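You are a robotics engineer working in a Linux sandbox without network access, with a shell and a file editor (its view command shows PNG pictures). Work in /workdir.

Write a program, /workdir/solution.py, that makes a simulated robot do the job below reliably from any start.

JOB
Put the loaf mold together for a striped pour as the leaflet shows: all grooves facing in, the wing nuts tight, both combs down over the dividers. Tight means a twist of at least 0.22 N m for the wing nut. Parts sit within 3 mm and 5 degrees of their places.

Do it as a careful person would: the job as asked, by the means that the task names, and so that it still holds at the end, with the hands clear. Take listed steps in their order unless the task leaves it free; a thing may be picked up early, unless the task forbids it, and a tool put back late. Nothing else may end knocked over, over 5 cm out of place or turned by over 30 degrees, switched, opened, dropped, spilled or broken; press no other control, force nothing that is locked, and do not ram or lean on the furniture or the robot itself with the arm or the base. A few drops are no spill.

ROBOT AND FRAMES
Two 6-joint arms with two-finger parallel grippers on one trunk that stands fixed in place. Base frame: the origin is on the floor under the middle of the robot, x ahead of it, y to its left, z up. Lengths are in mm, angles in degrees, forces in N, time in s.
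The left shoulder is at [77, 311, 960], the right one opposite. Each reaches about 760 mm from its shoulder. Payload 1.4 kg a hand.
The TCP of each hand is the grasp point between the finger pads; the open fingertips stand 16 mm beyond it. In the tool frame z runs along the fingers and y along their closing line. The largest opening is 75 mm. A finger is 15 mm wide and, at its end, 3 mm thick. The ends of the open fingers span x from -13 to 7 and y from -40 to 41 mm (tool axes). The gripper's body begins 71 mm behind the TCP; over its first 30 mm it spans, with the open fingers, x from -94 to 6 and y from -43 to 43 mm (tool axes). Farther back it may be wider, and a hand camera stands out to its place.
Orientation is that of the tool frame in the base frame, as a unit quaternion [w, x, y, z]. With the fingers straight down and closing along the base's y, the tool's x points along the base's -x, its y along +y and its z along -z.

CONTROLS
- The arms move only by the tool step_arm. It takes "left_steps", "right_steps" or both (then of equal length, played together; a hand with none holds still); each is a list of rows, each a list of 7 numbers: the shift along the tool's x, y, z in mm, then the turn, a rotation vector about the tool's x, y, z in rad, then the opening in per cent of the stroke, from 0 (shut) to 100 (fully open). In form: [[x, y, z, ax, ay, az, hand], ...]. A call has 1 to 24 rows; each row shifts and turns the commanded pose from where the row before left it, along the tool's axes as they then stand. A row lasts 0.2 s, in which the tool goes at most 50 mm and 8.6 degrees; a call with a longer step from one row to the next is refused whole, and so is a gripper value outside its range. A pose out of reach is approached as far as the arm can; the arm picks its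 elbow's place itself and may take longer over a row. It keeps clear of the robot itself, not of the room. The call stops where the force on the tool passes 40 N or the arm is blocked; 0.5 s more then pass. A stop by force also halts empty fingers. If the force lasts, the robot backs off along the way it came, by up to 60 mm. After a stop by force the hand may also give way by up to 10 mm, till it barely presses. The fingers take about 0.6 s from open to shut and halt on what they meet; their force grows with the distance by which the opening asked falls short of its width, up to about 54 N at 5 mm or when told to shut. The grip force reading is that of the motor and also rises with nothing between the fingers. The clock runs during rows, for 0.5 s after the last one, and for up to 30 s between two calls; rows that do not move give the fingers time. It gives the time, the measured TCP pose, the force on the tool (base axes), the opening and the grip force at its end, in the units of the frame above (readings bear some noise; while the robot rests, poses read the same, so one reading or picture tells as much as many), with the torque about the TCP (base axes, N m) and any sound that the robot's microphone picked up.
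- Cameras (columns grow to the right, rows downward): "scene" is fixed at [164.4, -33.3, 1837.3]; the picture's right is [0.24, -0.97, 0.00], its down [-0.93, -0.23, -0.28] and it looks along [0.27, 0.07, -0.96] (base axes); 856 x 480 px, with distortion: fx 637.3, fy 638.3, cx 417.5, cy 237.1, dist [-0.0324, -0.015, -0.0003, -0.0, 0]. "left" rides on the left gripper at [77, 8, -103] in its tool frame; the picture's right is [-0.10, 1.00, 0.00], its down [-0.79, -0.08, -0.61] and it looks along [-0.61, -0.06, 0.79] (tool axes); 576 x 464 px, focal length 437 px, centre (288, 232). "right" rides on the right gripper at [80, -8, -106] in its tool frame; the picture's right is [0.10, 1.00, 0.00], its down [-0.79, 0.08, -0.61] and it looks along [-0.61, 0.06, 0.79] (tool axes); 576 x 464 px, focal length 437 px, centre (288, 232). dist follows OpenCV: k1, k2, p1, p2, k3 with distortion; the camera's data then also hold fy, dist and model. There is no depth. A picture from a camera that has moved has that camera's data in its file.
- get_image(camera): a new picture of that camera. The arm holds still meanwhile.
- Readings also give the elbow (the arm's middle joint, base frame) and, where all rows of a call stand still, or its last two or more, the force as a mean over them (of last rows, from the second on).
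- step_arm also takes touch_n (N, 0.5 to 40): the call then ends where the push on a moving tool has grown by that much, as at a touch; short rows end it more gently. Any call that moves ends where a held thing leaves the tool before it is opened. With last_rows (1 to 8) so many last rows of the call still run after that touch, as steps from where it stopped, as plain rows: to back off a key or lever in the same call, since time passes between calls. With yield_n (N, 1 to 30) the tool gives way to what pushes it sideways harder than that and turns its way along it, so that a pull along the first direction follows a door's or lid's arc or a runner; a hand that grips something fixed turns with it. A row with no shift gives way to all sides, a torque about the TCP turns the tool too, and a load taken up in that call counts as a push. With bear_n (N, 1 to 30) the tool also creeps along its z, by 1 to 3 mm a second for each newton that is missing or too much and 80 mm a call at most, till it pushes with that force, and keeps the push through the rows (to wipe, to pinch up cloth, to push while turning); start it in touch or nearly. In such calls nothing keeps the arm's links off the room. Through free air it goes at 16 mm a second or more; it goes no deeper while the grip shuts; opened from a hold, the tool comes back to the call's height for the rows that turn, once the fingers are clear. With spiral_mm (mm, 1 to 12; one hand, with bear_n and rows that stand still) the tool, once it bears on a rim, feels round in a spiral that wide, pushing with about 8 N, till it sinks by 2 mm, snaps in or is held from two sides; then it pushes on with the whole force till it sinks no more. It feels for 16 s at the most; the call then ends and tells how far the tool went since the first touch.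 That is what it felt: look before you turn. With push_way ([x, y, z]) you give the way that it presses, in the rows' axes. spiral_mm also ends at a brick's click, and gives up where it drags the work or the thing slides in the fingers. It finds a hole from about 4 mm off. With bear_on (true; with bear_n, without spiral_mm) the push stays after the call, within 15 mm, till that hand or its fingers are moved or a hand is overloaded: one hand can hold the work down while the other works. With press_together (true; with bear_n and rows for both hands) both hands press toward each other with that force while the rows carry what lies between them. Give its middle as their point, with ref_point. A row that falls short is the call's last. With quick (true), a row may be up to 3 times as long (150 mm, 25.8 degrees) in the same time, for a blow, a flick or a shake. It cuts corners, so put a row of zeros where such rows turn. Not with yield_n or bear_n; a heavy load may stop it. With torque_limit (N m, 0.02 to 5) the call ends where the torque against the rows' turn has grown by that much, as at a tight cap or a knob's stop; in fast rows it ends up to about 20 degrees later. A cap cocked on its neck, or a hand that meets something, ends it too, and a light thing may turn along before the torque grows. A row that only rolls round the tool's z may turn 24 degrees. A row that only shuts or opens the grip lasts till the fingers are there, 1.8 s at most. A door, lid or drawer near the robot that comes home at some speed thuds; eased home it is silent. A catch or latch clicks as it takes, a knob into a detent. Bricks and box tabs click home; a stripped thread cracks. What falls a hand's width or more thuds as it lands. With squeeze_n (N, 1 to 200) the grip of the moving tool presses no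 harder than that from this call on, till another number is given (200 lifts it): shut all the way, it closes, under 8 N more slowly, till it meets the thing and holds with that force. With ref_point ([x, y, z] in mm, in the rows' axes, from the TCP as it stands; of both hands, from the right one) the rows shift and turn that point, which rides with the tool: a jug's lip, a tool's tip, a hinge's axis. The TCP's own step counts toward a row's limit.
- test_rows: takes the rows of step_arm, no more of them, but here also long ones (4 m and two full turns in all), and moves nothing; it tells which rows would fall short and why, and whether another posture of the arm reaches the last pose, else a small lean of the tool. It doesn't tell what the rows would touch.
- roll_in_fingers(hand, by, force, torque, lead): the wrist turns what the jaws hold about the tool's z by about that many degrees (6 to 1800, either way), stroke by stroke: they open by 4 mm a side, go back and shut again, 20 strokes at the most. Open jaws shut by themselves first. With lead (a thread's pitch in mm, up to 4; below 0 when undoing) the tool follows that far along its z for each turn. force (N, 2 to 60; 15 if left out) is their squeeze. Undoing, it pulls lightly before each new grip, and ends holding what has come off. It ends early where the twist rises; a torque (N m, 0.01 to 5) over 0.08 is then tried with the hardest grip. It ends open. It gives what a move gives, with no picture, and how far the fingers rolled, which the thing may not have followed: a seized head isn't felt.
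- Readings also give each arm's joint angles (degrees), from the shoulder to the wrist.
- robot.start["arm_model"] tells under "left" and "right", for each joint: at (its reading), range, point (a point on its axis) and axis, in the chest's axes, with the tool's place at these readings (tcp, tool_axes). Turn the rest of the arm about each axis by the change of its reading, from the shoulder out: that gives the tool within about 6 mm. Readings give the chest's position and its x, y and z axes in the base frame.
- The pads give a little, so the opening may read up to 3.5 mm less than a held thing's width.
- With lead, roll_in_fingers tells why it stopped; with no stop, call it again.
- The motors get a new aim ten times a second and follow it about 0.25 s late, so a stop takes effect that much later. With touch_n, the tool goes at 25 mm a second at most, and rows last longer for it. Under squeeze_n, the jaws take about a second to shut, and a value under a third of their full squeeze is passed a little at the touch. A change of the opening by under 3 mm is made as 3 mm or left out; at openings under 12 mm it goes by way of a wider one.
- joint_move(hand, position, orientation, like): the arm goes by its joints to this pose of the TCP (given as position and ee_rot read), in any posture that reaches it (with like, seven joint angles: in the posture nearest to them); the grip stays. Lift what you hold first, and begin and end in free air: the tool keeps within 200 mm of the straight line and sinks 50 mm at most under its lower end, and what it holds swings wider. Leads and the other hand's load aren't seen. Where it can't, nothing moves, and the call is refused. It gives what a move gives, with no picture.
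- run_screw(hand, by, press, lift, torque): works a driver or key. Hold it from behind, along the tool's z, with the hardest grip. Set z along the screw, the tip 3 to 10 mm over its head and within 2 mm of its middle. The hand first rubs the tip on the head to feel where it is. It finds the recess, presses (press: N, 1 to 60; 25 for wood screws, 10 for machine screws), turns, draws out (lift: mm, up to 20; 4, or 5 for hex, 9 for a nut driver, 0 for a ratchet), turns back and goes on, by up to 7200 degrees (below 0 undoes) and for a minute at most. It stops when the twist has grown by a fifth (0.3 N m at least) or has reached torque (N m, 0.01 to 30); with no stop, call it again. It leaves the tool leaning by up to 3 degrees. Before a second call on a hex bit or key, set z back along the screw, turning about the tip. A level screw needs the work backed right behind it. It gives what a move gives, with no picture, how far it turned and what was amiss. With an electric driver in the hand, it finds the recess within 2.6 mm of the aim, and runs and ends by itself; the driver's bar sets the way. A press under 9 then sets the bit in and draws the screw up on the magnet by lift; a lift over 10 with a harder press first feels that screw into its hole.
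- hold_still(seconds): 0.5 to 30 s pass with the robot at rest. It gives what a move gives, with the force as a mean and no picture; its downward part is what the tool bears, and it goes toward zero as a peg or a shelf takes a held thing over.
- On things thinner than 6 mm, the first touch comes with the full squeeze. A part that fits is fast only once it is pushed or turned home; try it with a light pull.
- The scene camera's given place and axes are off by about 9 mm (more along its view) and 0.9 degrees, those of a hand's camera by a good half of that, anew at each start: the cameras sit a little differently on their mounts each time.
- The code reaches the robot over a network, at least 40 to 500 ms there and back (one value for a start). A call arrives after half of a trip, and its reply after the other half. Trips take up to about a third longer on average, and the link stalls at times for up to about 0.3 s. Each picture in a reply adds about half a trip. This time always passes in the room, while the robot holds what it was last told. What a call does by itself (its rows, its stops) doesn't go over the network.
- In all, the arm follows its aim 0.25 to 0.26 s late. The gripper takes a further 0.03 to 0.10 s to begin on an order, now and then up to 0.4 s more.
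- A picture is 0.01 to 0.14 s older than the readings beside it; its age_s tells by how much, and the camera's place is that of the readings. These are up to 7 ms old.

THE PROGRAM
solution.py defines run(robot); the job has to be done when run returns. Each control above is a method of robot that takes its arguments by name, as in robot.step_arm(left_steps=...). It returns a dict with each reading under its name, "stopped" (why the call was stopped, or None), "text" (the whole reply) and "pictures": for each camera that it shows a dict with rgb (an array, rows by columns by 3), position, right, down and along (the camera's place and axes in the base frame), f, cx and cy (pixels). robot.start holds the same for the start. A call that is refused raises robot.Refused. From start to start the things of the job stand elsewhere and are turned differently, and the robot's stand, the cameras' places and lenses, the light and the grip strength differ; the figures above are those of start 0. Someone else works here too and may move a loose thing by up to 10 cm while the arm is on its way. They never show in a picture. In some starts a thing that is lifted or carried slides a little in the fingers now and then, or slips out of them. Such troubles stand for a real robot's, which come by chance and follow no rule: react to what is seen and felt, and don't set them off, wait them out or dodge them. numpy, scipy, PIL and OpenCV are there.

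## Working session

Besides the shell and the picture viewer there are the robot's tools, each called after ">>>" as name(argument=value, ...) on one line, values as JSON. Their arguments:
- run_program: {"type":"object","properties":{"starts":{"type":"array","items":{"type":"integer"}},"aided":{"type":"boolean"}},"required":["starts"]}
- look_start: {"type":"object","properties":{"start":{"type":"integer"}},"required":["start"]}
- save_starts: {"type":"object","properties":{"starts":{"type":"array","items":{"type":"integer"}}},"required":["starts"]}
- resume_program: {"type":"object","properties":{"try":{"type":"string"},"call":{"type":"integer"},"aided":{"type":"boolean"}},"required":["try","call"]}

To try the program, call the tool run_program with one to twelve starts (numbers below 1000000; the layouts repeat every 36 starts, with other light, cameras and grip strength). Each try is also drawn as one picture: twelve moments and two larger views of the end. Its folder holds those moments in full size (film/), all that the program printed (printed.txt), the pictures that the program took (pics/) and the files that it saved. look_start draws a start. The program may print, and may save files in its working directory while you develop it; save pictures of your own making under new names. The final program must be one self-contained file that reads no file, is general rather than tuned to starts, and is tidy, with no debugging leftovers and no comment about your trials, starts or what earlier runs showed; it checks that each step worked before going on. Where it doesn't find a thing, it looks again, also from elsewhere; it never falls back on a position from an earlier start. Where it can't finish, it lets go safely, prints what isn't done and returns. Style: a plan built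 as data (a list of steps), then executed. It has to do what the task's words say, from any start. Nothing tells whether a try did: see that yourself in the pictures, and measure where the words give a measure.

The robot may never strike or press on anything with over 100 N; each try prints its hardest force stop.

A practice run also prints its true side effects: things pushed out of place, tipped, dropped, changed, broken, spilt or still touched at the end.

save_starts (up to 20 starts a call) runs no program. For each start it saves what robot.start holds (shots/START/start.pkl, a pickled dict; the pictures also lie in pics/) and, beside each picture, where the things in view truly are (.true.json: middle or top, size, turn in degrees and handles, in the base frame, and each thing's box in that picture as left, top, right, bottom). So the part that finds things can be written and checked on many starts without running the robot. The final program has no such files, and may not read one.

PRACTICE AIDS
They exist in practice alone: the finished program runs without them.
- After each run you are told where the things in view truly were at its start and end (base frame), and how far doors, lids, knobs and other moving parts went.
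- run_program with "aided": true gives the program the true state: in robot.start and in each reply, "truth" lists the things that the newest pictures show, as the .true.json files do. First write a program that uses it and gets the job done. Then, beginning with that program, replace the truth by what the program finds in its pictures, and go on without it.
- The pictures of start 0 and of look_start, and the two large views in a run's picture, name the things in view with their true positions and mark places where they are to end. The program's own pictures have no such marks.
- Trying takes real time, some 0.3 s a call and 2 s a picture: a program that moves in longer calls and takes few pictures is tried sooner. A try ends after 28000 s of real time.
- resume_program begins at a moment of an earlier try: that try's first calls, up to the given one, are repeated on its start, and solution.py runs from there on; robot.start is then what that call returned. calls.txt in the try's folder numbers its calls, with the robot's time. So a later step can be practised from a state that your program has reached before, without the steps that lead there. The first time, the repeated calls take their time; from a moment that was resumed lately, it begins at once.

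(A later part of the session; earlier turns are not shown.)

```bash
cd /workdir; cat runs/023_start17/notes.txt | sed -e 's/p\[.*aim-read//' | cut -c1-170
```

```text
[263] START wing nut 4
[266]    line up [-0.94 -0.04  2.81  0.04 -0.09  0.  ] 0.94
[268]    line up [-1.14 -0.32  2.48 -0.09  0.02  0.  ] 1.19
[270]    line up [-0.44  0.26  2.85  0.05  0.02 -0.  ] 0.52
[273]    pressed [-0.11 -0.15 -0.85  0.07  0.05  0.31] [-1.5  0.  -4.5] F[ 0.2 -0.7  1.7] M[0.05 0.01 0.01] gap 34.4 g 14.0 
[278]    started [-0.13  0.03 -0.76 -0.   -0.12 -0.16]
[278] checkpoint 
[278] TIGHTEN wing nut 4 right 0 70
[284]    wings True 1.6 skew 0 height -0.82 roll 48 gap 34.0
[285]    stroke -110 [-2.1 -0.1  0. ] F[1.9 0.4 1.4] M[-0.09  0.2   0.06] gap 34.0 g 26.9 
[290]    wings True 1.0 skew 2 height -1.24 roll 70 gap 34.0
[292]    stroke -109 [-1.6 -0.  -1.4] F[-0.4  0.7  1.3] M[ 0.05 -0.26  0.01] gap 34.0 g 30.8 
[298]    wings True 1.1 skew 1 height -1.75 roll 71 gap 34.0
[300]    stroke -109 [-1.9  0.4 -2.5] F[0.6 0.  2.4] M[-0.07  0.01  0.06] gap 34.0 g 30.9 
[306]    wings True 1.0 skew 1 height -2.27 roll 71 gap 34.0
[308]    stroke -110 [-1.4 -0.   1.2] F[ 0.5 -1.   2.8] M[-0.03 -0.05  0.09] gap 34.0 g 30.8 
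[313]    wings True 0.9 skew 1 height -2.83 roll 70 gap 34.0
[315]    stroke -109 [-1.5 -0.3  0.5] F[ 1.6 -0.4  0.5] M[ 0.06 -0.22  0.04] gap 34.0 g 26.5 
[320]    wings True 1.3 skew 1 height -3.26 roll 71 gap 34.2
[322]    stroke -109 [-1.9  0.6  0.2] F[0.7 0.1 0.7] M[-0.04  0.    0.02] gap 34.0 g 26.6 
[328]    wings True 1.2 skew 1 height -3.84 roll 71 gap 34.0
[330]    stroke -109 [-1.7  0.1 -0.6] F[0.7 0.4 1.1] M[-0.07  0.01  0.07] gap 34.0 g 30.7 
[335]    wings True 0.7 skew 1 height -4.33 roll 71 gap 34.0
[337]    stroke -109 [-1.3 -1.1  0.2] F[-1.2 -0.6  0.8] M[ 0.11 -0.26  0.05] gap 34.0 g 26.6 
[343]    wings True 0.9 skew 1 height -4.8 roll 71 gap 34.0
[345]    stroke -110 [-2.8  1.2  0.1] F[-1.6 -0.5  0.1] M[ 0.06 -0.25  0.06] gap 34.0 g 26.5 
[350]    wings True 1.5 skew 1 height -5.33 roll 70 gap 34.0
[353]    stroke -110 [-0.7 -0.6  1.8] F[1.2 0.4 0. ] M[-0.06 -0.03  0.02] gap 34.0 g 26.5 
[359]    wings True 1.5 skew 2 height -5.81 roll 70 gap 34.0
[362]    stroke -109 [-1.5  0.1  0.8] F[-1.7 -1.3  0.3] M[-0.03 -0.13  0.05] gap 34.0 g 30.8 
[370]    wings True 1.2 skew 0 height -6.37 roll 72 gap 34.0
[373]    stroke -109 [-0.5 -1.4  0.4] F[-0.1  0.2  1.4] M[-0.05  0.07  0.07] gap 34.0 g 31.0 
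[382]    wings True 0.9 skew 0 height -6.92 roll 71 gap 34.0
[383]    stroke 44 [0. 0. 0.] F[0.1 0.5 1.9] M[-0.04 -0.02  0.  ] gap 34.0 g 31.1 stopped in row 11 (right hand): the torque grew by the amount asked; the commanded pose 
[384]       wind 43.4 1.2 [0.1 0.2 0.1] F[1.  0.8 0.1] M[-0.01  0.    0.08] gap 34.0 g 31.2 
[385]       wind 42.8 2.0 [0.1 0.3 0.1] F[-0.6  0.6 -1.7] M[-0.05  0.02  0.16] gap 34.0 g 30.9 
[386]       wind 41.6 2.4 [0.1 0.3 0.1] F[ 0.8 -0.1 -0.5] M[0.02 0.12 0.15] gap 34.0 g 31.2 
[387]       wind 40.3 2.6 [0.1 0.3 0.1] F[-0.4 -0.2 -0.5] M[-0.05  0.03  0.18] gap 34.0 g 31.5 
[388]       wind 38.8 2.6 [0.1 0.2 0.1] F[-0.4 -0.6  0.1] M[0.   0.03 0.21] gap 34.0 g 30.9 
[389]       wind 37.4 2.7 [0.2 0.1 0.1] F[-0.5 -1.   0.1] M[0.01 0.04 0.16] gap 34.0 g 31.3 
[390]       wind 36.1 2.8 [0.  0.  0.1] F[0.7 0.5 2. ] M[-0.02  0.06  0.2 ] gap 34.0 g 31.6 
[391]       wind 34.4 2.6 [0.1 0.2 0. ] F[-0.8  0.  -0.5] M[-0.04  0.    0.2 ] gap 34.0 g 30.9 
[392]       wind 32.9 2.6 [ 0.   0.5 -0.2] F[-0.2 -0.6  0.7] M[-0.01  0.05  0.22] gap 34.0 g 31.7 
[393]       wind 31.6 2.9 [0.  0.2 0. ] F[ 1.2 -0.3  0.3] M[0.05 0.09 0.19] gap 34.0 g 31.0 
[394]       wind 30.0 2.8 [-0.2  0.  -0.2] F[1.5 0.1 1.2] M[0.04 0.06 0.24] gap 34.2 g 31.1 
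[395]       wind 28.6 2.8 [-0.1  0.2 -0.1] F[0.6 0.3 1.6] M[-0.03  0.    0.24] gap 34.0 g 31.3 
[396]       wind 27.2 2.9 [ 0.1  0.3 -0.1] F[ 1.5 -0.7 -0.6] M[0.02 0.05 0.25] gap 34.0 g 32.1 
[397]       wind 25.7 3.0 [ 0.   0.1 -0.1] F[ 1.7 -0.7  0.4] M[0.01 0.06 0.2 ] gap 34.0 g 31.0 
[398]       wind 23.8 2.6 [-0.2 -0.5 -0.1] F[-0.1 -0.3 -0.1] M[-0.01  0.03  0.17] gap 34.0 g 31.1 
[399]       wind 21.7 2.0 [-0.2 -0.4 -0.1] F[-0.7 -0.3  0.5] M[0.07 0.06 0.18] gap 34.0 g 30.5 
[406]    wings True 1.4 skew 0 height -6.86 roll 31 gap 34.0
[407]    stroke 30 [0. 0. 0.] F[-0.8  1.5  2.4] M[-0.01 -0.07 -0.02] gap 34.2 g 26.3 stopped in row 3 (right hand): the torque grew by the amount asked; the commanded pos
[408]       wind 29.5 1.2 [-0.2  0.3  0.1] F[-0.9 -0.2  0.4] M[ 0.   -0.02  0.07] gap 34.2 g 26.1 
[409]       wind 29.2 2.4 [-0.3  0.5  0.1] F[-0.1  0.   0.3] M[0.   0.02 0.13] gap 34.2 g 27.0 
[410]       wind 28.4 3.2 [-0.1  0.5  0.1] F[-0.4  0.1 -0.1] M[0.   0.06 0.14] gap 34.2 g 26.4 
[411]       wind 27.1 3.4 [0.  0.6 0.1] F[ 0.9 -1.5 -1. ] M[0.03 0.1  0.21] gap 34.2 g 26.7 
[412]       wind 25.5 3.2 [0.  0.6 0.1] F[-0.2 -0.6  0.2] M[0.06 0.07 0.22] gap 34.2 g 26.6 
[413]       wind 24.0 3.2 [0.  0.5 0.1] F[ 1.  -0.5  0.3] M[-0.01  0.06  0.18] gap 34.2 g 26.2 
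[414]       wind 22.6 3.4 [-0.2  0.3  0.1] F[-0.3 -0.5  0. ] M[0.  0.  0.2] gap 34.2 g 26.7 
[415]       wind 20.7 2.9 [0.  0.4 0.1] F[ 0.1 -0.7 -0.1] M[-0.05  0.01  0.13] gap 34.0 g 26.5 
[416]       wind 18.9 2.6 [-0.1  0.5  0.2] F[ 0.6 -0.7  0.3] M[0.01 0.   0.12] gap 34.0 g 25.2 
[417]       wind 17.4 2.6 [0.  0.4 0.1] F[ 0.7  0.1 -0.2] M[0.02 0.07 0.1 ] gap 33.8 g 31.6 
[418]       wind 15.9 2.6 [-0.1  0.3  0.2] F[ 0.2 -0.5 -0.1] M[-0.01  0.02  0.08] gap 33.8 g 30.9 
[419]       wind 13.9 2.1 [-0.3  0.1  0.1] F[-1.5 -0.1  0.6] M[-0.01  0.02  0.07] gap 33.6 g 30.0 
[420]       wind 12.4 2.1 [-0.4 -0.2  0.2] F[-0.2 -0.7 -0.3] M[-0.03  0.03  0.07] gap 33.4 g 28.9 
[421]       wind 10.7 1.9 [-0.7 -0.5  0.3] F[ 0.1 -0.3 -0.5] M[-0.01  0.02  0.04] gap 33.4 g 28.5 
[422]       wind 8.8 0.0 [0. 0. 0.] F[-0.1 -1.7 -0.2] M[0.09 0.13 0.03] gap 23.0 g 27.2 stopped in row 4 (right hand): the held thing left the tool; the commanded pose is
[426]    follow nut 0.83 [-0.01 -0.14  0.07 -0.04  0.12 23.84]
[429]    wings True 1.4 skew 1 height -6.84 roll 33 gap 34.0
[430]    stroke 31 [0. 0. 0.] F[-0.5  1.   1.4] M[-0.01  0.   -0.03] gap 34.0 g 31.0 stopped in row 3 (right hand): the torque grew by the amount asked; the commanded pos
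[431]       wind 31.1 1.3 [0.  0.2 0.1] F[-0.1  0.8  0.4] M[-0.04 -0.01  0.07] gap 34.0 g 31.5 
[432]       wind 30.7 2.4 [-0.1  0.4  0.1] F[-0.2  0.   0.5] M[0.01 0.03 0.18] gap 34.0 g 31.5 
[433]       wind 30.0 3.3 [-0.1  0.5  0.1] F[ 0.5 -0.7 -0.3] M[ 0.01 -0.02  0.2 ] gap 34.0 g 31.1 
[434]       wind 28.8 3.6 [0.  0.6 0.2] F[ 1.   0.  -0.6] M[0.08 0.05 0.23] gap 34.0 g 31.2 
[435]       wind 27.4 3.6 [0.  0.6 0.2] F[ 0.2 -1.   0.1] M[-0.04  0.03  0.25] gap 34.0 g 31.9 
[436]       wind 25.6 3.4 [0.  0.4 0.2] F[ 0.3 -1.2  0.3] M[0.04 0.07 0.23] gap 34.0 g 31.7 
[437]       wind 24.0 3.3 [0.  0.5 0.2] F[ 0.1 -0.8 -0.3] M[0.04 0.07 0.22] gap 34.0 g 31.3 
[438]       wind 22.3 3.0 [0.1 0.4 0.1] F[ 0.  -0.1  0.6] M[0.03 0.02 0.17] gap 34.0 g 31.2 
[439]       wind 20.4 2.7 [0.  0.4 0.2] F[ 0.7 -0.8 -0.6] M[0.   0.02 0.17] gap 34.0 g 31.2 
[440]       wind 19.0 2.8 [-0.3  0.2  0.1] F[-0.1  0.3 -0.6] M[0.02 0.08 0.16] gap 34.0 g 30.0 
[441]       wind 17.1 2.4 [-0.2  0.2  0.1] F[ 0.1 -0.3  0.3] M[-0.01 -0.01  0.09] gap 33.8 g 30.5 
[442]       wind 15.3 2.1 [-0.3  0.2  0.1] F[ 0.5 -0.1 -0.8] M[0.03 0.04 0.08] gap 33.8 g 30.0 
[443]       wind 14.0 2.3 [-0.4  0.1  0.1] F[-0.5  0.1 -0.1] M[-0.01  0.02  0.05] gap 33.6 g 29.6 
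[444]       wind 12.4 2.2 [-0.4  0.2  0.1] F[-0.5 -0.6  0.4] M[0.03 0.02 0.03] gap 33.4 g 28.2 
[445]       wind 9.7 0.0 [0. 0. 0.] F[ 3.2 -0.5  0.8] M[ 0.12  0.17 -0.02] gap 23.0 g 25.7 stopped in row 3 (right hand): the held thing left the tool; the commanded pose
[449]    follow nut 0.9 [ 0.05  0.01  0.03  0.14  0.16 22.61]
[452]    wings True 1.4 skew 0 height -6.99 roll 32 gap 34.0
[453]    stroke 31 [0. 0. 0.] F[-0.7  0.   2.2] M[-0.01 -0.05 -0.04] gap 34.0 g 31.1 stopped in row 3 (right hand): the torque grew by the amount asked; the commanded pos
[454]       wind 30.8 1.3 [0.  0.  0.1] F[ 0.1 -0.4  0.3] M[-0.01  0.01  0.05] gap 34.0 g 31.3 
[455]       wind 30.5 2.5 [-0.2  0.3  0.1] F[ 0.   0.2 -0.1] M[-0.07 -0.04  0.14] gap 34.0 g 31.2 
[456]       wind 29.6 3.1 [-0.2  0.4  0.1] F[ 0.2 -1.   0.7] M[0.04 0.02 0.19] gap 34.0 g 31.0 
[457]       wind 28.2 3.2 [-0.1  0.3  0. ] F[ 0.3 -0.4  0.7] M[0.   0.03 0.22] gap 34.0 g 31.5 
[458]       wind 26.8 3.3 [-0.2  0.2  0. ] F[-0.3 -0.3 -0.9] M[-0.01 -0.04  0.21] gap 34.0 g 31.0 
[459]       wind 25.3 3.4 [-0.3  0.3  0. ] F[ 0.2 -0.5  1. ] M[0.07 0.02 0.23] gap 34.0 g 31.3 
[460]       wind 23.8 3.3 [-0.1  0.5  0. ] F[-0.4 -0.1 -0.9] M[0.   0.05 0.22] gap 34.0 g 31.0 
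[461]       wind 21.8 2.7 [-0.3  0.3 -0.1] F[ 0.6 -0.4 -0.9] M[-0.01 -0.02  0.16] gap 34.0 g 31.2 
[462]       wind 20.3 2.8 [-0.4  0.   0. ] F[ 0.3 -0.1 -0.1] M[-0.05 -0.02  0.21] gap 34.0 g 31.0 
[463]       wind 18.8 2.8 [-0.4 -0.1  0. ] F[-0.4 -0.2  0.1] M[0.05 0.02 0.16] gap 34.0 g 30.9 
[464]       wind 16.7 2.2 [-0.4  0.   0.1] F[ 0.2 -0.3  0.4] M[-0.01  0.    0.1 ] gap 33.8 g 30.5 
[465]       wind 15.2 2.1 [-0.4  0.1  0.1] F[-0.2 -1.1 -0.3] M[-0.03  0.04  0.09] gap 33.8 g 29.4 
[466]       wind 13.4 1.9 [-0.3  0.1  0.1] F[-0.3 -0.4  0.5] M[0.02 0.04 0.06] gap 33.6 g 28.8 
[467]       wind 11.9 1.9 [-0.7 -0.1  0. ] F[-0.4 -0.5 -0.7] M[0.   0.   0.02] gap 33.4 g 28.2 
[468]       wind 10.3 1.8 [-0.7 -0.3  0. ] F[-0.2  0.4  0.4] M[0.01 0.02 0.01] gap 33.4 g 27.9 
[475]    wings True 1.1 skew 0 height -6.89 roll 29 gap 34.0
[476]    stroke 29 [0. 0. 0.] F[0.5 0.8 1. ] M[-0.02  0.   -0.04] gap 34.0 g 31.8 stopped in row 3 (right hand): the torque grew by the amount asked; the commanded pose i
[477]       wind 28.6 1.4 [0.1 0.2 0. ] F[0.1 1.1 0.3] M[0.01 0.   0.07] gap 34.0 g 31.2 
[478]       wind 28.3 2.6 [0.  0.4 0. ] F[0.4 0.1 1. ] M[-0.02  0.05  0.18] gap 34.0 g 31.9 
[479]       wind 27.1 2.9 [0.1 0.5 0. ] F[-0.1 -0.4  0.1] M[0.02 0.09 0.23] gap 34.0 g 31.6 
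[480]       wind 25.7 3.1 [ 0.5  0.4 -0.2] F[ 0.5  0.4 -0.8] M[0.02 0.08 0.23] gap 34.0 g 31.3 
[481]       wind 24.1 2.9 [ 0.6  0.3 -0.2] F[-0.4 -0.7  0.2] M[0.   0.03 0.23] gap 34.0 g 31.6 
[482]       wind 23.2 3.5 [ 0.4  0.2 -0.1] F[ 0.  -0.9 -0.5] M[-0.03  0.04  0.23] gap 34.0 g 31.4 
[483]       wind 21.5 3.3 [ 0.3  0.  -0.1] F[-0.9  0.   0. ] M[0.02 0.05 0.25] gap 34.0 g 30.4 
[484]       wind 19.6 3.0 [ 0.2 -0.7 -0.4] F[ 1.9  0.4 -0.5] M[-0.04  0.03  0.12] gap 34.0 g 31.2 
[485]       wind 17.9 2.7 [ 0.2  0.2 -0.1] F[ 0.5  0.2 -0.6] M[0.04 0.05 0.16] gap 34.0 g 30.8 
[486]       wind 16.1 2.4 [ 0.4  0.3 -0.1] F[ 0.7 -0.6  0.5] M[-0.03  0.06  0.15] gap 34.0 g 30.5 
[487]       wind 14.5 2.4 [ 0.3  0.1 -0.1] F[ 0.   0.6 -0.1] M[ 0.02 -0.02  0.14] gap 33.8 g 30.4 
[488]       wind 12.7 2.1 [ 0.2 -0.1 -0.1] F[ 0.4 -0.5  0. ] M[-0.02 -0.03  0.1 ] gap 33.8 g 29.6 
[489]       wind 11.3 2.1 [ 0.2  0.  -0.1] F[-0.6 -0.1  0.2] M[ 0.01 -0.04  0.  ] gap 33.6 g 29.1 
[490]       wind 9.4 1.7 [ 0.  -0.2 -0.1] F[ 0.1 -0.7 -0.1] M[ 0.04  0.05 -0.01] gap 33.4 g 28.0 
[491]       wind 7.6 1.4 [-0.2 -0.3  0. ] F[ 0.2  0.6 -0.7] M[0.04 0.06 0.01] gap 33.2 g 27.5 
[498]    wings True 1.7 skew 0 height -6.9 roll 27 gap 34.2
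[499]    stroke 26 [0. 0. 0.] F[-0.3  1.1  0.5] M[-0.04 -0.14 -0.08] gap 34.2 g 26.0 stopped in row 3 (right hand): the torque grew by the amount asked; the commanded pos
[500]       wind 25.5 1.2 [-0.2  0.3  0. ] F[-0.5 -0.9 -0.2] M[-0.02 -0.04  0.07] gap 34.2 g 26.3 
[501]       wind 25.3 2.6 [-0.3  0.4  0. ] F[-0.9 -0.4 -0.7] M[0.   0.   0.14] gap 34.2 g 25.9 
[502]       wind 24.4 3.2 [-0.2  0.4  0. ] F[-0.9 -1.2  0. ] M[0.   0.04 0.19] gap 34.2 g 26.5 
[503]       wind 22.6 2.9 [0.2 0.7 0.2] F[-0.7 -0.8 -0.1] M[ 0.01 -0.03  0.19] gap 34.2 g 26.9 
[504]       wind 21.5 3.2 [0.2 0.7 0.2] F[ 0.2  0.3 -0.1] M[0.04 0.02 0.22] gap 34.2 g 26.5 
[505]       wind 19.7 2.9 [0.3 1.  0.2] F[-0.5 -1.5 -0.3] M[0.01 0.03 0.16] gap 34.2 g 27.0 
[506]       wind 17.8 2.6 [0.1 0.6 0.2] F[-0.1 -0.6 -0.1] M[0.02 0.08 0.17] gap 34.2 g 26.7 
[507]       wind 16.3 2.6 [-0.1  0.3  0.2] F[0.7 0.2 0.1] M[-0.01  0.04  0.15] gap 34.0 g 25.9 
[508]       wind 14.4 2.1 [-0.3  0.2  0.2] F[-0.7 -0.5  0.5] M[-0.06 -0.04  0.12] gap 34.0 g 31.7 
[509]       wind 13.0 2.2 [-0.2  0.3  0.2] F[ 0.   0.4 -0.1] M[-0.05 -0.06  0.12] gap 33.8 g 31.2 
[510]       wind 11.3 2.1 [-0.2  0.3  0.2] F[-0.2  0.  -1.2] M[0.   0.02 0.12] gap 33.8 g 30.0 
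[511]       wind 9.6 1.8 [-0.3  0.2  0.2] F[0.  0.5 1.4] M[0.04 0.02 0.07] gap 33.6 g 29.5 
[512]       wind 8.0 1.7 [-0.7  0.  -0.1] F[ 0.1 -0.5 -0.7] M[0.02 0.09 0.04] gap 33.4 g 28.7 
[513]       wind 5.6 0.0 [0. 0. 0.] F[ 2.8  0.3 -0.1] M[ 0.13  0.2  -0.05] gap 23.0 g 30.8 stopped in row 4 (right hand): the held thing left the tool; the commanded pose
[518]    wings True 1.1 skew 1 height -6.86 roll 6 gap 23.0
[524]    wings True 1.9 skew 0 height -6.91 roll 31 gap 34.0
[525]    stroke 30 [0. 0. 0.] F[ 0.2  0.6 -0.3] M[-0.03 -0.08 -0.03] gap 34.0 g 30.9 stopped in row 3 (right hand): the torque grew by the amount asked; the commanded pos
[526]       wind 29.8 1.2 [-0.1  0.2  0. ] F[ 0.4  0.  -0.1] M[-0.02 -0.05  0.08] gap 34.0 g 31.2 
[527]       wind 29.6 2.5 [-0.1  0.4  0. ] F[-0.7  0.1  0.3] M[0.   0.04 0.15] gap 34.0 g 31.4 
[528]       wind 28.6 3.0 [-0.1  0.5  0. ] F[ 0.1 -1.2  0.2] M[0.01 0.01 0.2 ] gap 34.0 g 30.8 
[529]       wind 27.1 3.0 [-0.1  0.7  0. ] F[ 0.2 -0.3 -0.4] M[0.   0.05 0.23] gap 34.0 g 31.1 
[530]       wind 25.8 3.2 [-0.2  0.5  0.1] F[ 1.1 -1.2  0. ] M[0.02 0.1  0.23] gap 34.0 g 31.5 
[531]       wind 24.2 3.1 [-0.1  0.8  0.1] F[ 0.8  0.  -0.9] M[-0.04  0.07  0.27] gap 34.0 g 31.1 
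[532]       wind 22.7 3.1 [0.1 0.9 0. ] F[ 1.2 -1.1  0.4] M[-0.02  0.04  0.25] gap 34.2 g 31.7 
[533]       wind 21.3 3.3 [0.  0.9 0. ] F[ 0.1 -0.7  0.1] M[0.03 0.08 0.22] gap 34.0 g 31.7 
[534]       wind 19.3 2.7 [-0.1  0.7  0. ] F[-0.8 -0.8  0.2] M[-0.03  0.    0.2 ] gap 34.0 g 30.7 
[535]       wind 17.9 2.8 [-0.3  0.5  0.1] F[ 0.2 -0.2  0.7] M[0.12 0.13 0.17] gap 34.0 g 30.9 
[536]       wind 16.3 2.7 [-0.2  0.5  0. ] F[-0.1 -0.5  0. ] M[-0.04 -0.03  0.16] gap 34.0 g 31.3 
[537]       wind 14.1 2.0 [-0.3  0.5 -0.1] F[-0.4  0.8 -0.1] M[0.02 0.07 0.11] gap 33.8 g 29.9 
[538]       wind 12.5 1.9 [-0.3  0.5 -0.1] F[0.  0.7 0.1] M[0.04 0.08 0.08] gap 33.8 g 29.5 
[539]       wind 10.9 1.7 [-0.2  0.6  0. ] F[-0.1  0.4  0.4] M[0.   0.04 0.07] gap 33.6 g 28.6 
[540]       wind 9.4 1.8 [-0.4  0.4  0. ] F[ 0.9 -0.4  1.1] M[-0.02  0.05  0.01] gap 33.4 g 28.0 
[547]    wings True 1.3 skew 0 height -6.85 roll 27 gap 34.0
[548]    stroke 26 [0. 0. 0.] F[-0.8  0.1  0.7] M[-0.05 -0.04 -0.04] gap 34.2 g 26.5 stopped in row 3 (right hand): the torque grew by the amount asked; the commanded pos
[549]       wind 25.6 1.2 [-0.2  0.3  0. ] F[ 0.2 -0.7 -0.1] M[ 0.01 -0.05  0.06] gap 34.2 g 25.9 
[550]       wind 25.3 2.5 [-0.2  0.4  0. ] F[-0.1 -0.4 -0.9] M[ 0.01 -0.01  0.15] gap 34.2 g 25.8 
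[551]       wind 24.2 2.9 [-0.2  0.6  0.1] F[-0.8 -0.5  0.8] M[0.03 0.02 0.19] gap 34.2 g 26.0 
[552]       wind 23.1 3.2 [-0.1  0.8  0.1] F[ 0.4 -1.2 -0.3] M[0.04 0.07 0.24] gap 34.2 g 26.7 
< truncated lines 162-163 >
...19.6 2.8 [-0.2  0.5  0.1] F[-0.3 -0.9 -1.2] M[ 0.01 -0.01  0.14] gap 34.2 g 26.0 
[555]       wind 18.1 2.8 [-0.3  0.3  0.1] F[-0.4 -0.7 -0.1] M[0.01 0.02 0.2 ] gap 34.2 g 26.6 
[556]       wind 16.4 2.6 [-0.4  0.2  0. ] F[-1.  -0.8  0.8] M[0.01 0.02 0.15] gap 34.0 g 25.5 
[557]       wind 14.5 2.2 [-0.2  0.  -0.1] F[-0.7 -0.4  0.3] M[0.04 0.02 0.08] gap 34.0 g 31.3 
[558]       wind 13.3 2.5 [-0.4  0.  -0.1] F[ 0.7 -1.   0.2] M[-0.01 -0.07  0.11] gap 33.8 g 30.7 
[559]       wind 11.5 2.2 [-0.6 -0.1 -0.1] F[ 0.1 -0.7  0.1] M[ 0.   -0.02  0.09] gap 33.8 g 30.6 
[560]       wind 9.6 1.8 [-0.6 -0.1  0. ] F[ 0.5 -0.2 -0.2] M[0.03 0.03 0.05] gap 33.6 g 29.3 
[561]       wind 8.0 1.7 [-0.7 -0.1  0. ] F[1.  0.7 0.4] M[-0.01  0.03  0.06] gap 33.4 g 28.7 
[562]       wind 6.4 1.5 [-0.6 -0.1  0. ] F[-0.4 -0.1  0. ] M[-0.02 -0.05 -0.03] gap 33.2 g 27.2 
[563]       wind 4.2 0.0 [0. 0. 0.] F[2.  0.4 1. ] M[ 0.12  0.16 -0.02] gap 23.0 g 28.4 stopped in row 2 (right hand): the held thing left the tool; the commanded pose is
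[568]    wings True 1.4 skew 2 height -6.89 roll 4 gap 23.0
[574]    wings True 1.4 skew 0 height -6.89 roll 29 gap 34.0
[575]    stroke 27 [0. 0. 0.] F[0.  1.3 1.4] M[-0.09 -0.04 -0.07] gap 34.0 g 31.0 stopped in row 3 (right hand): the torque grew by the amount asked; the commanded pose i
[576]       wind 26.7 1.2 [-0.3  0.4  0. ] F[0.3 0.5 0.1] M[0.   0.   0.05] gap 34.0 g 31.3 
[577]       wind 26.6 2.6 [-0.2  0.3  0. ] F[-0.8 -0.3  0. ] M[ 0.01 -0.01  0.15] gap 34.0 g 31.1 
[578]       wind 26.0 3.5 [-0.3  0.3  0. ] F[-0.1 -0.1 -0.7] M[0.04 0.12 0.24] gap 34.0 g 31.3 
[579]       wind 24.3 3.3 [-0.4  0.3  0. ] F[-0.3  0.2  0.2] M[-0.04 -0.01  0.2 ] gap 34.0 g 30.9 
[580]       wind 23.1 3.6 [-0.2  0.5  0. ] F[-0.1 -0.6 -0.1] M[-0.01 -0.01  0.25] gap 34.0 g 31.4 
[581]       wind 21.6 3.6 [-0.1  0.5  0. ] F[-0.7  0.2  0.3] M[-0.03 -0.03  0.23] gap 34.0 g 31.2 
[582]       wind 20.1 3.6 [-0.2  0.6  0.1] F[ 1.2 -0.6 -0.4] M[0.01 0.   0.23] gap 34.0 g 31.8 
[583]       wind 18.5 3.5 [0.1 0.8 0. ] F[ 0.1 -0.4 -0.5] M[-0.01  0.01  0.19] gap 34.0 g 31.5 
[584]       wind 16.2 2.7 [-0.1  0.8  0.2] F[ 0.7  0.4 -0.2] M[0.02 0.04 0.18] gap 34.0 g 30.6 
[585]       wind 15.2 3.3 [0.  0.7 0.1] F[-0.5 -1.1  0. ] M[0.05 0.04 0.21] gap 34.0 g 31.1 
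[586]       wind 13.1 2.6 [-0.1  0.6  0. ] F[-0.7 -0.1 -0.2] M[0.05 0.01 0.14] gap 33.8 g 30.4 
[587]       wind 11.6 2.6 [-0.2  0.4  0.1] F[-0.1 -0.4  0.1] M[ 0.   -0.02  0.09] gap 33.8 g 29.2 
[588]       wind 9.6 2.1 [-0.4  0.3  0. ] F[ 0.1  0.  -0.5] M[ 0.01 -0.02  0.07] gap 33.6 g 28.7 
[589]       wind 8.1 2.1 [-0.5  0.2  0.1] F[0.2 0.1 0.2] M[-0.02  0.02  0.04] gap 33.4 g 28.3 
[590]       wind 6.5 2.0 [-0.4  0.3  0.1] F[-0.4 -0.6  0.3] M[ 0.02 -0.01 -0.02] gap 33.2 g 27.5 
[597]    wings True 1.8 skew -1 height -6.94 roll 26 gap 34.0
[598]    stroke 25 [0. 0. 0.] F[-0.4  1.   0.4] M[ 0.    0.01 -0.03] gap 34.0 g 31.3 stopped in row 3 (right hand): the torque grew by the amount asked; the commanded pos
[599]       wind 24.7 1.2 [-0.1  0.2  0. ] F[-0.1 -0.1 -0.3] M[-0.01 -0.05  0.08] gap 34.0 g 31.3 
[600]       wind 24.5 2.6 [-0.2  0.3  0. ] F[ 0.2 -1.1 -0.2] M[ 0.02 -0.05  0.16] gap 34.0 g 31.4 
[601]       wind 23.5 3.1 [-0.2  0.2  0.1] F[ 1.1 -0.5  0.8] M[0.03 0.07 0.22] gap 34.0 g 30.8 
[602]       wind 22.5 3.6 [0.  0.3 0.1] F[ 0.9 -1.1  0.6] M[0.05 0.11 0.17] gap 34.0 g 31.5 
[603]       wind 20.9 3.5 [-0.2  0.1  0.1] F[ 1.1 -0.7  0.4] M[0.03 0.06 0.25] gap 34.0 g 31.4 
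[604]       wind 19.4 3.5 [-0.1  0.1  0.1] F[ 0.2 -0.6 -0.5] M[-0.01 -0.02  0.26] gap 34.0 g 30.8 
[605]       wind 18.1 3.7 [-0.2  0.   0.1] F[-0.6  0.  -0.4] M[0.05 0.01 0.28] gap 34.0 g 31.1 
[606]       wind 15.9 3.0 [-0.3 -0.2  0.2] F[-0.3 -0.1 -0.3] M[ 0.   -0.01  0.2 ] gap 34.0 g 30.9 
[607]       wind 14.1 2.7 [-0.3 -0.2  0.1] F[0.4 0.2 0.4] M[0.03 0.05 0.18] gap 34.0 g 30.3 
[608]       wind 12.4 2.4 [-0.3 -0.2  0.2] F[-0.7 -0.1 -0.6] M[0.03 0.07 0.15] gap 34.0 g 30.5 
[609]       wind 11.0 2.6 [-0.4 -0.2  0.2] F[0.1 1.4 0.1] M[ 0.01 -0.02  0.15] gap 33.8 g 29.9 
[610]       wind 9.2 2.3 [-0.5 -0.4  0.2] F[ 0.2 -0.8  0.1] M[0.04 0.05 0.13] gap 33.8 g 29.4 
[611]       wind 7.4 2.0 [-0.5 -0.3  0.3] F[0.1 0.9 0.1] M[0.05 0.   0.04] gap 33.6 g 28.8 
[612]       wind 5.7 1.7 [-0.9 -0.6  0.4] F[ 1.1  0.6 -0.7] M[-0.04  0.06  0.  ] gap 33.4 g 28.0 
[613]       wind 3.9 1.5 [-1.1 -0.6  0.5] F[-0.8  0.8 -0.3] M[0.   0.02 0.  ] gap 33.2 g 26.5 
[620]    wings True 1.0 skew 0 height -6.91 roll 24 gap 34.0
[621]    stroke 23 [0. 0. 0.] F[0.6 0.9 0.2] M[ 0.01  0.02 -0.03] gap 34.0 g 31.0 stopped in row 3 (right hand): the torque grew by the amount asked; the commanded pose i
[622]       wind 22.9 1.3 [-0.1  0.2  0. ] F[-0.1  0.4  0.7] M[-0.04  0.    0.08] gap 34.0 g 31.1 
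[623]       wind 22.6 2.5 [-0.1  0.3  0. ] F[ 0.9 -0.1  0.6] M[-0.05 -0.05  0.15] gap 34.0 g 31.0 
[624]       wind 21.5 2.9 [0.  0.5 0. ] F[-0.2 -1.   0.4] M[0.07 0.04 0.23] gap 34.0 g 31.3 
[625]       wind 20.0 3.0 [-0.2  0.2  0.1] F[ 0.  -0.4  1.4] M[0.1  0.08 0.2 ] gap 34.0 g 30.5 
[626]       wind 18.6 3.0 [-0.2  0.1  0.1] F[ 0.2 -0.5  0.9] M[0.   0.04 0.22] gap 34.0 g 31.5 
[627]       wind 17.3 3.3 [-0.3 -0.1  0.1] F[ 0.  -1.2 -0.5] M[0.01 0.04 0.23] gap 34.2 g 31.0 
[628]       wind 15.8 3.3 [-0.4 -0.3  0.1] F[ 0.7 -0.1 -0.2] M[0.04 0.01 0.22] gap 34.0 g 31.2 
[629]       wind 13.8 2.7 [-0.8 -0.6  0.1] F[-0.4  0.7 -1. ] M[ 0.   -0.04  0.18] gap 34.0 g 30.9 
[630]       wind 12.2 2.6 [-0.6 -0.5  0.1] F[-0.1 -0.5  0.5] M[0.02 0.02 0.15] gap 34.0 g 30.9 
[631]       wind 10.5 2.4 [-0.8 -0.6  0.2] F[0.4 0.2 0.5] M[ 0.01 -0.01  0.16] gap 34.0 g 30.6 
[632]       wind 8.5 1.9 [-0.6 -0.5  0.2] F[ 0.  -0.2 -0.1] M[0.06 0.03 0.07] gap 33.8 g 29.3 
[633]       wind 6.9 1.8 [-0.8 -0.6  0.2] F[-0.3 -0.4 -0.6] M[-0.03 -0.02  0.07] gap 33.8 g 29.9 
[634]       wind 5.3 1.7 [-1.  -0.7  0.1] F[-1.5 -0.6  0. ] M[-0.06 -0.06 -0.01] gap 33.6 g 28.6 
[635]       wind 3.7 1.7 [-1.3 -0.9  0.1] F[ 1.7 -0.2  0. ] M[0.01 0.06 0.01] gap 33.4 g 27.5 
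[636]       wind 1.4 0.0 [0. 0. 0.] F[ 2.2 -0.3 -0.9] M[ 0.14  0.07 -0.04] gap 23.0 g 28.2 stopped in row 3 (right hand): the held thing left the tool; the commanded pose
[642]    follow nut 0.9 [-0.12  0.09  0.04  0.04  0.08 10.82]
[645]    wings True 0.6 skew 0 height -6.87 roll 23 gap 34.0
[646]    stroke 22 [0. 0. 0.] F[-0.9  0.1  1.2] M[0.01 0.01 0.  ] gap 34.0 g 30.7 stopped in row 3 (right hand): the torque grew by the amount asked; the commanded pose i
[647]       wind 21.6 1.3 [0.  0.3 0.1] F[ 0.1  0.4 -0.5] M[-0.02 -0.06  0.07] gap 34.0 g 31.1 
[648]       wind 21.4 2.6 [-0.1  0.4  0.1] F[ 1.  -0.6 -0.3] M[0.04 0.09 0.13] gap 34.0 g 31.4 
[649]       wind 20.7 3.5 [-0.1  0.5  0. ] F[1.7 0.1 0. ] M[0.05 0.12 0.21] gap 34.0 g 31.5 
[650]       wind 19.2 3.5 [-0.2  0.3  0. ] F[ 0.1 -1.  -0.5] M[0.01 0.08 0.25] gap 34.0 g 31.0 
[651]       wind 17.8 3.6 [-0.1  0.5  0. ] F[ 1.  -1.5 -0.3] M[0.09 0.04 0.26] gap 34.0 g 31.2 
[652]       wind 16.3 3.6 [-0.3  0.3  0. ] F[ 0.4 -0.8  0.6] M[0.11 0.14 0.28] gap 34.0 g 31.3 
[653]       wind 14.6 3.4 [-0.2  0.3  0. ] F[ 0.3 -1.1  1. ] M[0.02 0.03 0.22] gap 34.0 g 31.5 
[654]       wind 12.8 3.1 [-0.1  0.4  0.1] F[-0.3 -1.1  0.3] M[ 0.   -0.01  0.2 ] gap 34.0 g 30.6 
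[655]       wind 11.3 3.1 [0. 1. 0.] F[ 0.3  0.1 -0.8] M[0.02 0.01 0.17] gap 34.0 g 30.9 
[656]       wind 9.6 2.9 [0.1 1.1 0. ] F[ 0.  -0.6  0.2] M[ 0.01 -0.01  0.09] gap 34.0 g 30.9 
[657]       wind 7.8 2.6 [0.1 1.1 0. ] F[-0.3  0.3  0.1] M[0.03 0.03 0.11] gap 33.8 g 30.3 
[658]       wind 5.9 2.2 [-0.2  1.   0. ] F[ 0.2 -0.3  0. ] M[0.02 0.03 0.08] gap 33.6 g 29.3 
[659]       wind 4.0 1.8 [-0.2  0.8 -0.1] F[-0.4  0.   0.1] M[0.07 0.03 0.01] gap 33.6 g 28.7 
[660]       wind 2.5 1.7 [-0.5  0.6  0. ] F[ 0.   0.1 -0.5] M[ 0.01 -0.01  0.02] gap 33.4 g 27.4 
[661]       wind 0.4 0.0 [0. 0. 0.] F[ 0.3 -0.7  1.4] M[ 0.01  0.02 -0.05] gap 23.0 g 30.3 stopped in row 3 (right hand): the held thing left the tool; the commanded pose
[668]    wings True 0.7 skew 0 height -6.89 roll 21 gap 34.0
[669]    stroke 20 [0. 0. 0.] F[0.2 0.3 1.1] M[-0.08 -0.08  0.  ] gap 34.0 g 31.2 stopped in row 3 (right hand): the torque grew by the amount asked; the commanded pose i
[670]       wind 20.0 1.3 [-0.1  0.3  0.1] F[1.4 0.2 0.7] M[-0.03  0.01  0.08] gap 34.0 g 31.5 
[671]       wind 19.8 2.6 [-0.2  0.3  0.1] F[0.8 0.6 0.3] M[0.14 0.1  0.14] gap 34.0 g 31.0 
[672]       wind 18.7 3.0 [0.  0.5 0.1] F[-0.6 -0.8  0.3] M[0.03 0.07 0.23] gap 34.0 g 31.5 
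[673]       wind 17.3 3.1 [ 0.2  0.7 -0.1] F[ 0.5 -0.4  0.2] M[0.12 0.02 0.24] gap 34.0 g 31.4 
[674]       wind 16.1 3.4 [0.3 0.8 0. ] F[ 0.8 -0.6 -0.9] M[0.03 0.15 0.2 ] gap 34.2 g 31.5 
[675]       wind 14.3 3.1 [ 0.2  0.7 -0.1] F[ 0.2 -0.5  0.1] M[0.   0.07 0.21] gap 34.0 g 31.0 
[676]       wind 12.4 2.7 [ 0.1  0.7 -0.1] F[ 0.  -1.  -0.6] M[0.05 0.04 0.25] gap 34.0 g 31.2 
[677]       wind 11.0 2.8 [ 0.3  0.9 -0.1] F[-1.1 -0.7 -1. ] M[-0.01  0.02  0.2 ] gap 34.0 g 31.3 
[678]       wind 9.2 2.5 [ 0.4  1.  -0.1] F[ 0.4  0.2 -0.6] M[-0.01  0.05  0.16] gap 34.0 g 30.3 
[679]       wind 7.3 2.2 [ 0.2  0.8 -0.1] F[ 0.2  0.4 -0.3] M[-0.01  0.04  0.09] gap 33.8 g 30.5 
[680]       wind 5.8 2.0 [ 0.3  0.8 -0.1] F[-1.1 -0.3  0.4] M[0.01 0.01 0.06] gap 33.8 g 29.5 
[681]       wind 3.8 1.6 [ 0.1  0.6 -0.1] F[ 0.1 -0.5 -0.4] M[ 0.05 -0.01  0.05] gap 33.6 g 28.8 
[682]       wind 2.2 1.5 [-0.2  0.4  0. ] F[ 0.7 -0.3  0.9] M[ 0.03  0.06 -0.02] gap 33.4 g 27.3 
[683]       wind -0.1 0.0 [0. 0. 0.] F[0.3 0.3 1.8] M[ 0.05  0.03 -0.04] gap 23.2 g 25.3 stopped in row 3 (right hand): the held thing left the tool; the commanded pose i
[692]    wings True 1.2 skew 0 height -6.9 roll 21 gap 34.0
[693]    stroke 20 [0. 0. 0.] F[-0.9  0.2  1.6] M[ 0.    0.05 -0.1 ] gap 34.0 g 30.9 stopped in row 3 (right hand): the torque grew by the amount asked; the commanded pos
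[694]       wind 19.4 1.3 [-0.3  0.5  0.1] F[-0.3 -0.3 -0.8] M[ 0.   -0.02  0.03] gap 34.0 g 31.0 
[695]       wind 19.3 2.6 [-0.5  0.8  0. ] F[ 1.1 -0.4 -0.1] M[ 0.03 -0.02  0.18] gap 34.0 g 32.0 
[696]       wind 18.7 3.5 [-0.5  0.9  0. ] F[-0.6  0.2 -0.8] M[-0.04 -0.02  0.2 ] gap 34.0 g 31.7 
[697]       wind 17.1 3.4 [-0.4  0.8  0. ] F[-0.4 -1.5 -0.6] M[0.05 0.06 0.25] gap 34.0 g 31.3 
[698]       wind 15.7 3.5 [-0.3  1.1  0. ] F[ 0.3 -0.6 -1.5] M[0.06 0.1  0.27] gap 34.2 g 31.8 
[699]       wind 14.3 3.6 [-0.4  0.9  0. ] F[-0.1 -0.9 -0.9] M[0.04 0.03 0.23] gap 34.0 g 30.9 
[700]       wind 12.4 3.3 [-0.5  0.9  0. ] F[-0.6 -0.6 -1. ] M[-0.01  0.    0.2 ] gap 34.0 g 31.0 
[701]       wind 11.3 3.7 [-0.6  0.6  0. ] F[ 0.2  0.4 -0.7] M[0.02 0.03 0.23] gap 34.0 g 30.8 
[702]       wind 9.0 2.8 [-0.6  0.7  0.1] F[ 0.3 -1.   0.5] M[0.   0.05 0.18] gap 34.0 g 31.0 
[703]       wind 7.4 2.7 [-0.4  0.9  0.1] F[-0.3  0.7 -1.1] M[0.03 0.06 0.14] gap 33.8 g 30.6 
[704]       wind 5.8 2.6 [-0.5  0.8  0.1] F[1.1 0.2 0.2] M[0.06 0.09 0.12] gap 33.8 g 29.4 
[705]       wind 3.7 2.1 [-0.7  0.6  0.2] F[ 0.  -0.1 -0.8] M[0.05 0.   0.08] gap 33.6 g 29.0 
[706]       wind 2.0 1.9 [-0.9  0.4  0.1] F[0.1 0.  0.2] M[0.01 0.   0.04] gap 33.4 g 28.0 
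[707]       wind 0.5 1.9 [-1.   0.2  0. ] F[-0.6  0.3 -0.4] M[ 0.03 -0.04 -0.02] gap 33.2 g 27.1 
[708]       wind -1.7 0.0 [0. 0. 0.] F[ 2.  -0.1 -0.2] M[ 0.1   0.09 -0.01] gap 23.0 g 25.3 stopped in row 2 (right hand): the held thing left the tool; the commanded pos
[715]    wings True 1.6 skew 2 height -6.78 roll 16 gap 34.2
[716]    stroke 15 [0. 0. 0.] F[ 0.2  0.9 -0.1] M[-0.01 -0.02 -0.04] gap 34.0 g 31.1 stopped in row 3 (right hand): the torque grew by the amount asked; the commanded pos
[717]       wind 14.2 1.0 [-0.2  1.1  0.3] F[-0.3 -0.5  0.3] M[ 0.01 -0.06  0.05] gap 34.0 g 31.7 
[718]       wind 14.1 2.3 [-0.3  1.2  0.3] F[-0.1  0.3  0.2] M[0.02 0.02 0.15] gap 34.0 g 31.7 
[719]       wind 12.9 2.7 [-0.3  1.2  0.3] F[ 0.  -0.5 -0.8] M[0.01 0.04 0.2 ] gap 34.0 g 31.1 
[720]       wind 11.8 3.1 [-0.4  1.1  0.3] F[ 0.5 -0.3 -0.7] M[ 0.02 -0.02  0.22] gap 34.0 g 31.1 
[721]       wind 9.6 2.3 [-0.5  1.   0.3] F[ 0.3  0.3 -0.2] M[0.03 0.   0.14] gap 34.0 g 31.1 
[722]       wind 8.3 2.6 [-0.5  1.1  0.3] F[-0.1 -0.8 -0.2] M[ 0.04 -0.02  0.12] gap 34.0 g 30.9 
[723]       wind 6.1 1.8 [-0.5  1.   0.3] F[ 1.2 -0.3 -0.5] M[ 0.03 -0.02  0.1 ] gap 33.8 g 30.1 
[724]       wind 4.9 2.1 [-0.6  0.9  0.3] F[ 1.1 -0.4 -0.2] M[0.04 0.02 0.08] gap 33.8 g 29.4 
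[725]       wind 3.1 1.9 [-0.7  0.8  0.3] F[ 0.7 -0.1 -0.6] M[0.02 0.   0.07] gap 33.6 g 28.7 
[726]       wind 1.1 1.4 [-1.2  0.6  0.3] F[-0.1 -0.4  1.1] M[0.01 0.01 0.04] gap 33.4 g 27.9 
[727]       wind -1.2 0.0 [0. 0. 0.] F[-1.5 -1.3  0.3] M[ 0.08 -0.01 -0.19] gap 23.0 g 27.8 stopped in row 4 (right hand): the held thing left the tool; the commanded pos
[728]       wind -1.8 0.9 [-0.8 -0.3  0. ] F[ 0.7 -1.2 -0.9] M[0.07 0.07 0.03] gap 23.0 g 27.8 
[729]       wind -3.1 1.1 [-0.8 -0.3  0. ] F[0.7 0.  0.6] M[0.1  0.08 0.06] gap 23.0 g 27.2 
[730]       wind -4.6 1.2 [-0.5 -0.2  0.1] F[1.5 0.5 0.5] M[0.1  0.13 0.04] gap 22.6 g 26.8 
[731]       wind -6.2 1.0 [ 0.  -0.2  0.3] F[ 0.8 -1.   0. ] M[0.18 0.09 0.03] gap 22.6 g 26.2 
[736]    wings True 1.0 skew 4 height -6.8 roll -6 gap 22.6
[742]    wings True 0.8 skew 0 height -6.77 roll 20 gap 34.0
[743]    stroke 19 [0. 0. 0.] F[0.7 0.9 1.4] M[-0.06 -0.05 -0.04] gap 34.0 g 31.6 stopped in row 3 (right hand): the torque grew by the amount asked; the commanded pose i
[744]       wind 18.9 1.2 [0.  0.2 0. ] F[1.  0.7 0.1] M[-0.01 -0.03  0.09] gap 34.0 g 31.3 
[745]       wind 18.7 2.6 [0.  0.3 0. ] F[0.7 1.  0.2] M[0.01 0.03 0.19] gap 34.0 g 31.5 
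[746]       wind 17.7 3.1 [0.1 0.4 0. ] F[ 0.2  0.6 -0.1] M[0.01 0.04 0.19] gap 34.0 g 31.9 
[747]       wind 16.3 3.2 [0.1 0.3 0. ] F[ 0.  -0.3  0.8] M[0.08 0.05 0.24] gap 34.0 g 31.5 
[748]       wind 15.1 3.5 [0.  0.2 0. ] F[ 0.  -0.3  0.4] M[-0.03  0.04  0.28] gap 34.0 g 31.8 
[749]       wind 13.5 3.4 [-0.2 -0.2  0. ] F[ 0.5 -0.2 -0.2] M[0.   0.06 0.27] gap 34.0 g 31.1 
[750]       wind 11.6 3.0 [-0.7 -0.6 -0.1] F[-0.5 -0.1 -0.1] M[-0.02  0.02  0.23] gap 34.0 g 31.1 
[751]       wind 9.7 2.6 [-0.8 -0.7  0. ] F[1.  1.2 0. ] M[ 0.05 -0.01  0.19] gap 34.0 g 31.2 
[752]       wind 8.1 2.5 [-0.7 -0.7  0. ] F[0.  0.6 0. ] M[-0.02  0.06  0.2 ] gap 34.0 g 31.0 
[753]       wind 6.3 2.1 [-0.5 -0.4 -0.1] F[ 0.2 -0.7  0.5] M[ 0.01 -0.01  0.11] gap 33.8 g 29.9 
[754]       wind 4.4 1.8 [-0.6 -0.6  0. ] F[-0.7  0.6 -1. ] M[-0.04  0.04  0.08] gap 33.8 g 29.5 
[755]       wind 2.7 1.6 [-0.8 -0.8  0. ] F[0.3 0.  0. ] M[ 0.02 -0.01  0.03] gap 33.6 g 28.7 
[756]       wind 1.2 1.6 [-0.8 -0.8  0. ] F[-0.6 -0.2  0. ] M[-0.03  0.    0.01] gap 33.4 g 28.2 
[757]       wind -0.4 1.4 [-1. -1.  0.] F[ 0.1  0.1 -0.2] M[-0.02 -0.03  0.02] gap 33.2 g 26.6 
[758]       wind -2.5 0.0 [0. 0. 0.] F[ 0.3 -0.2  0.3] M[ 0.18  0.12 -0.08] gap 22.8 g 31.6 stopped in row 3 (right hand): the held thing left the tool; the commanded pos
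```

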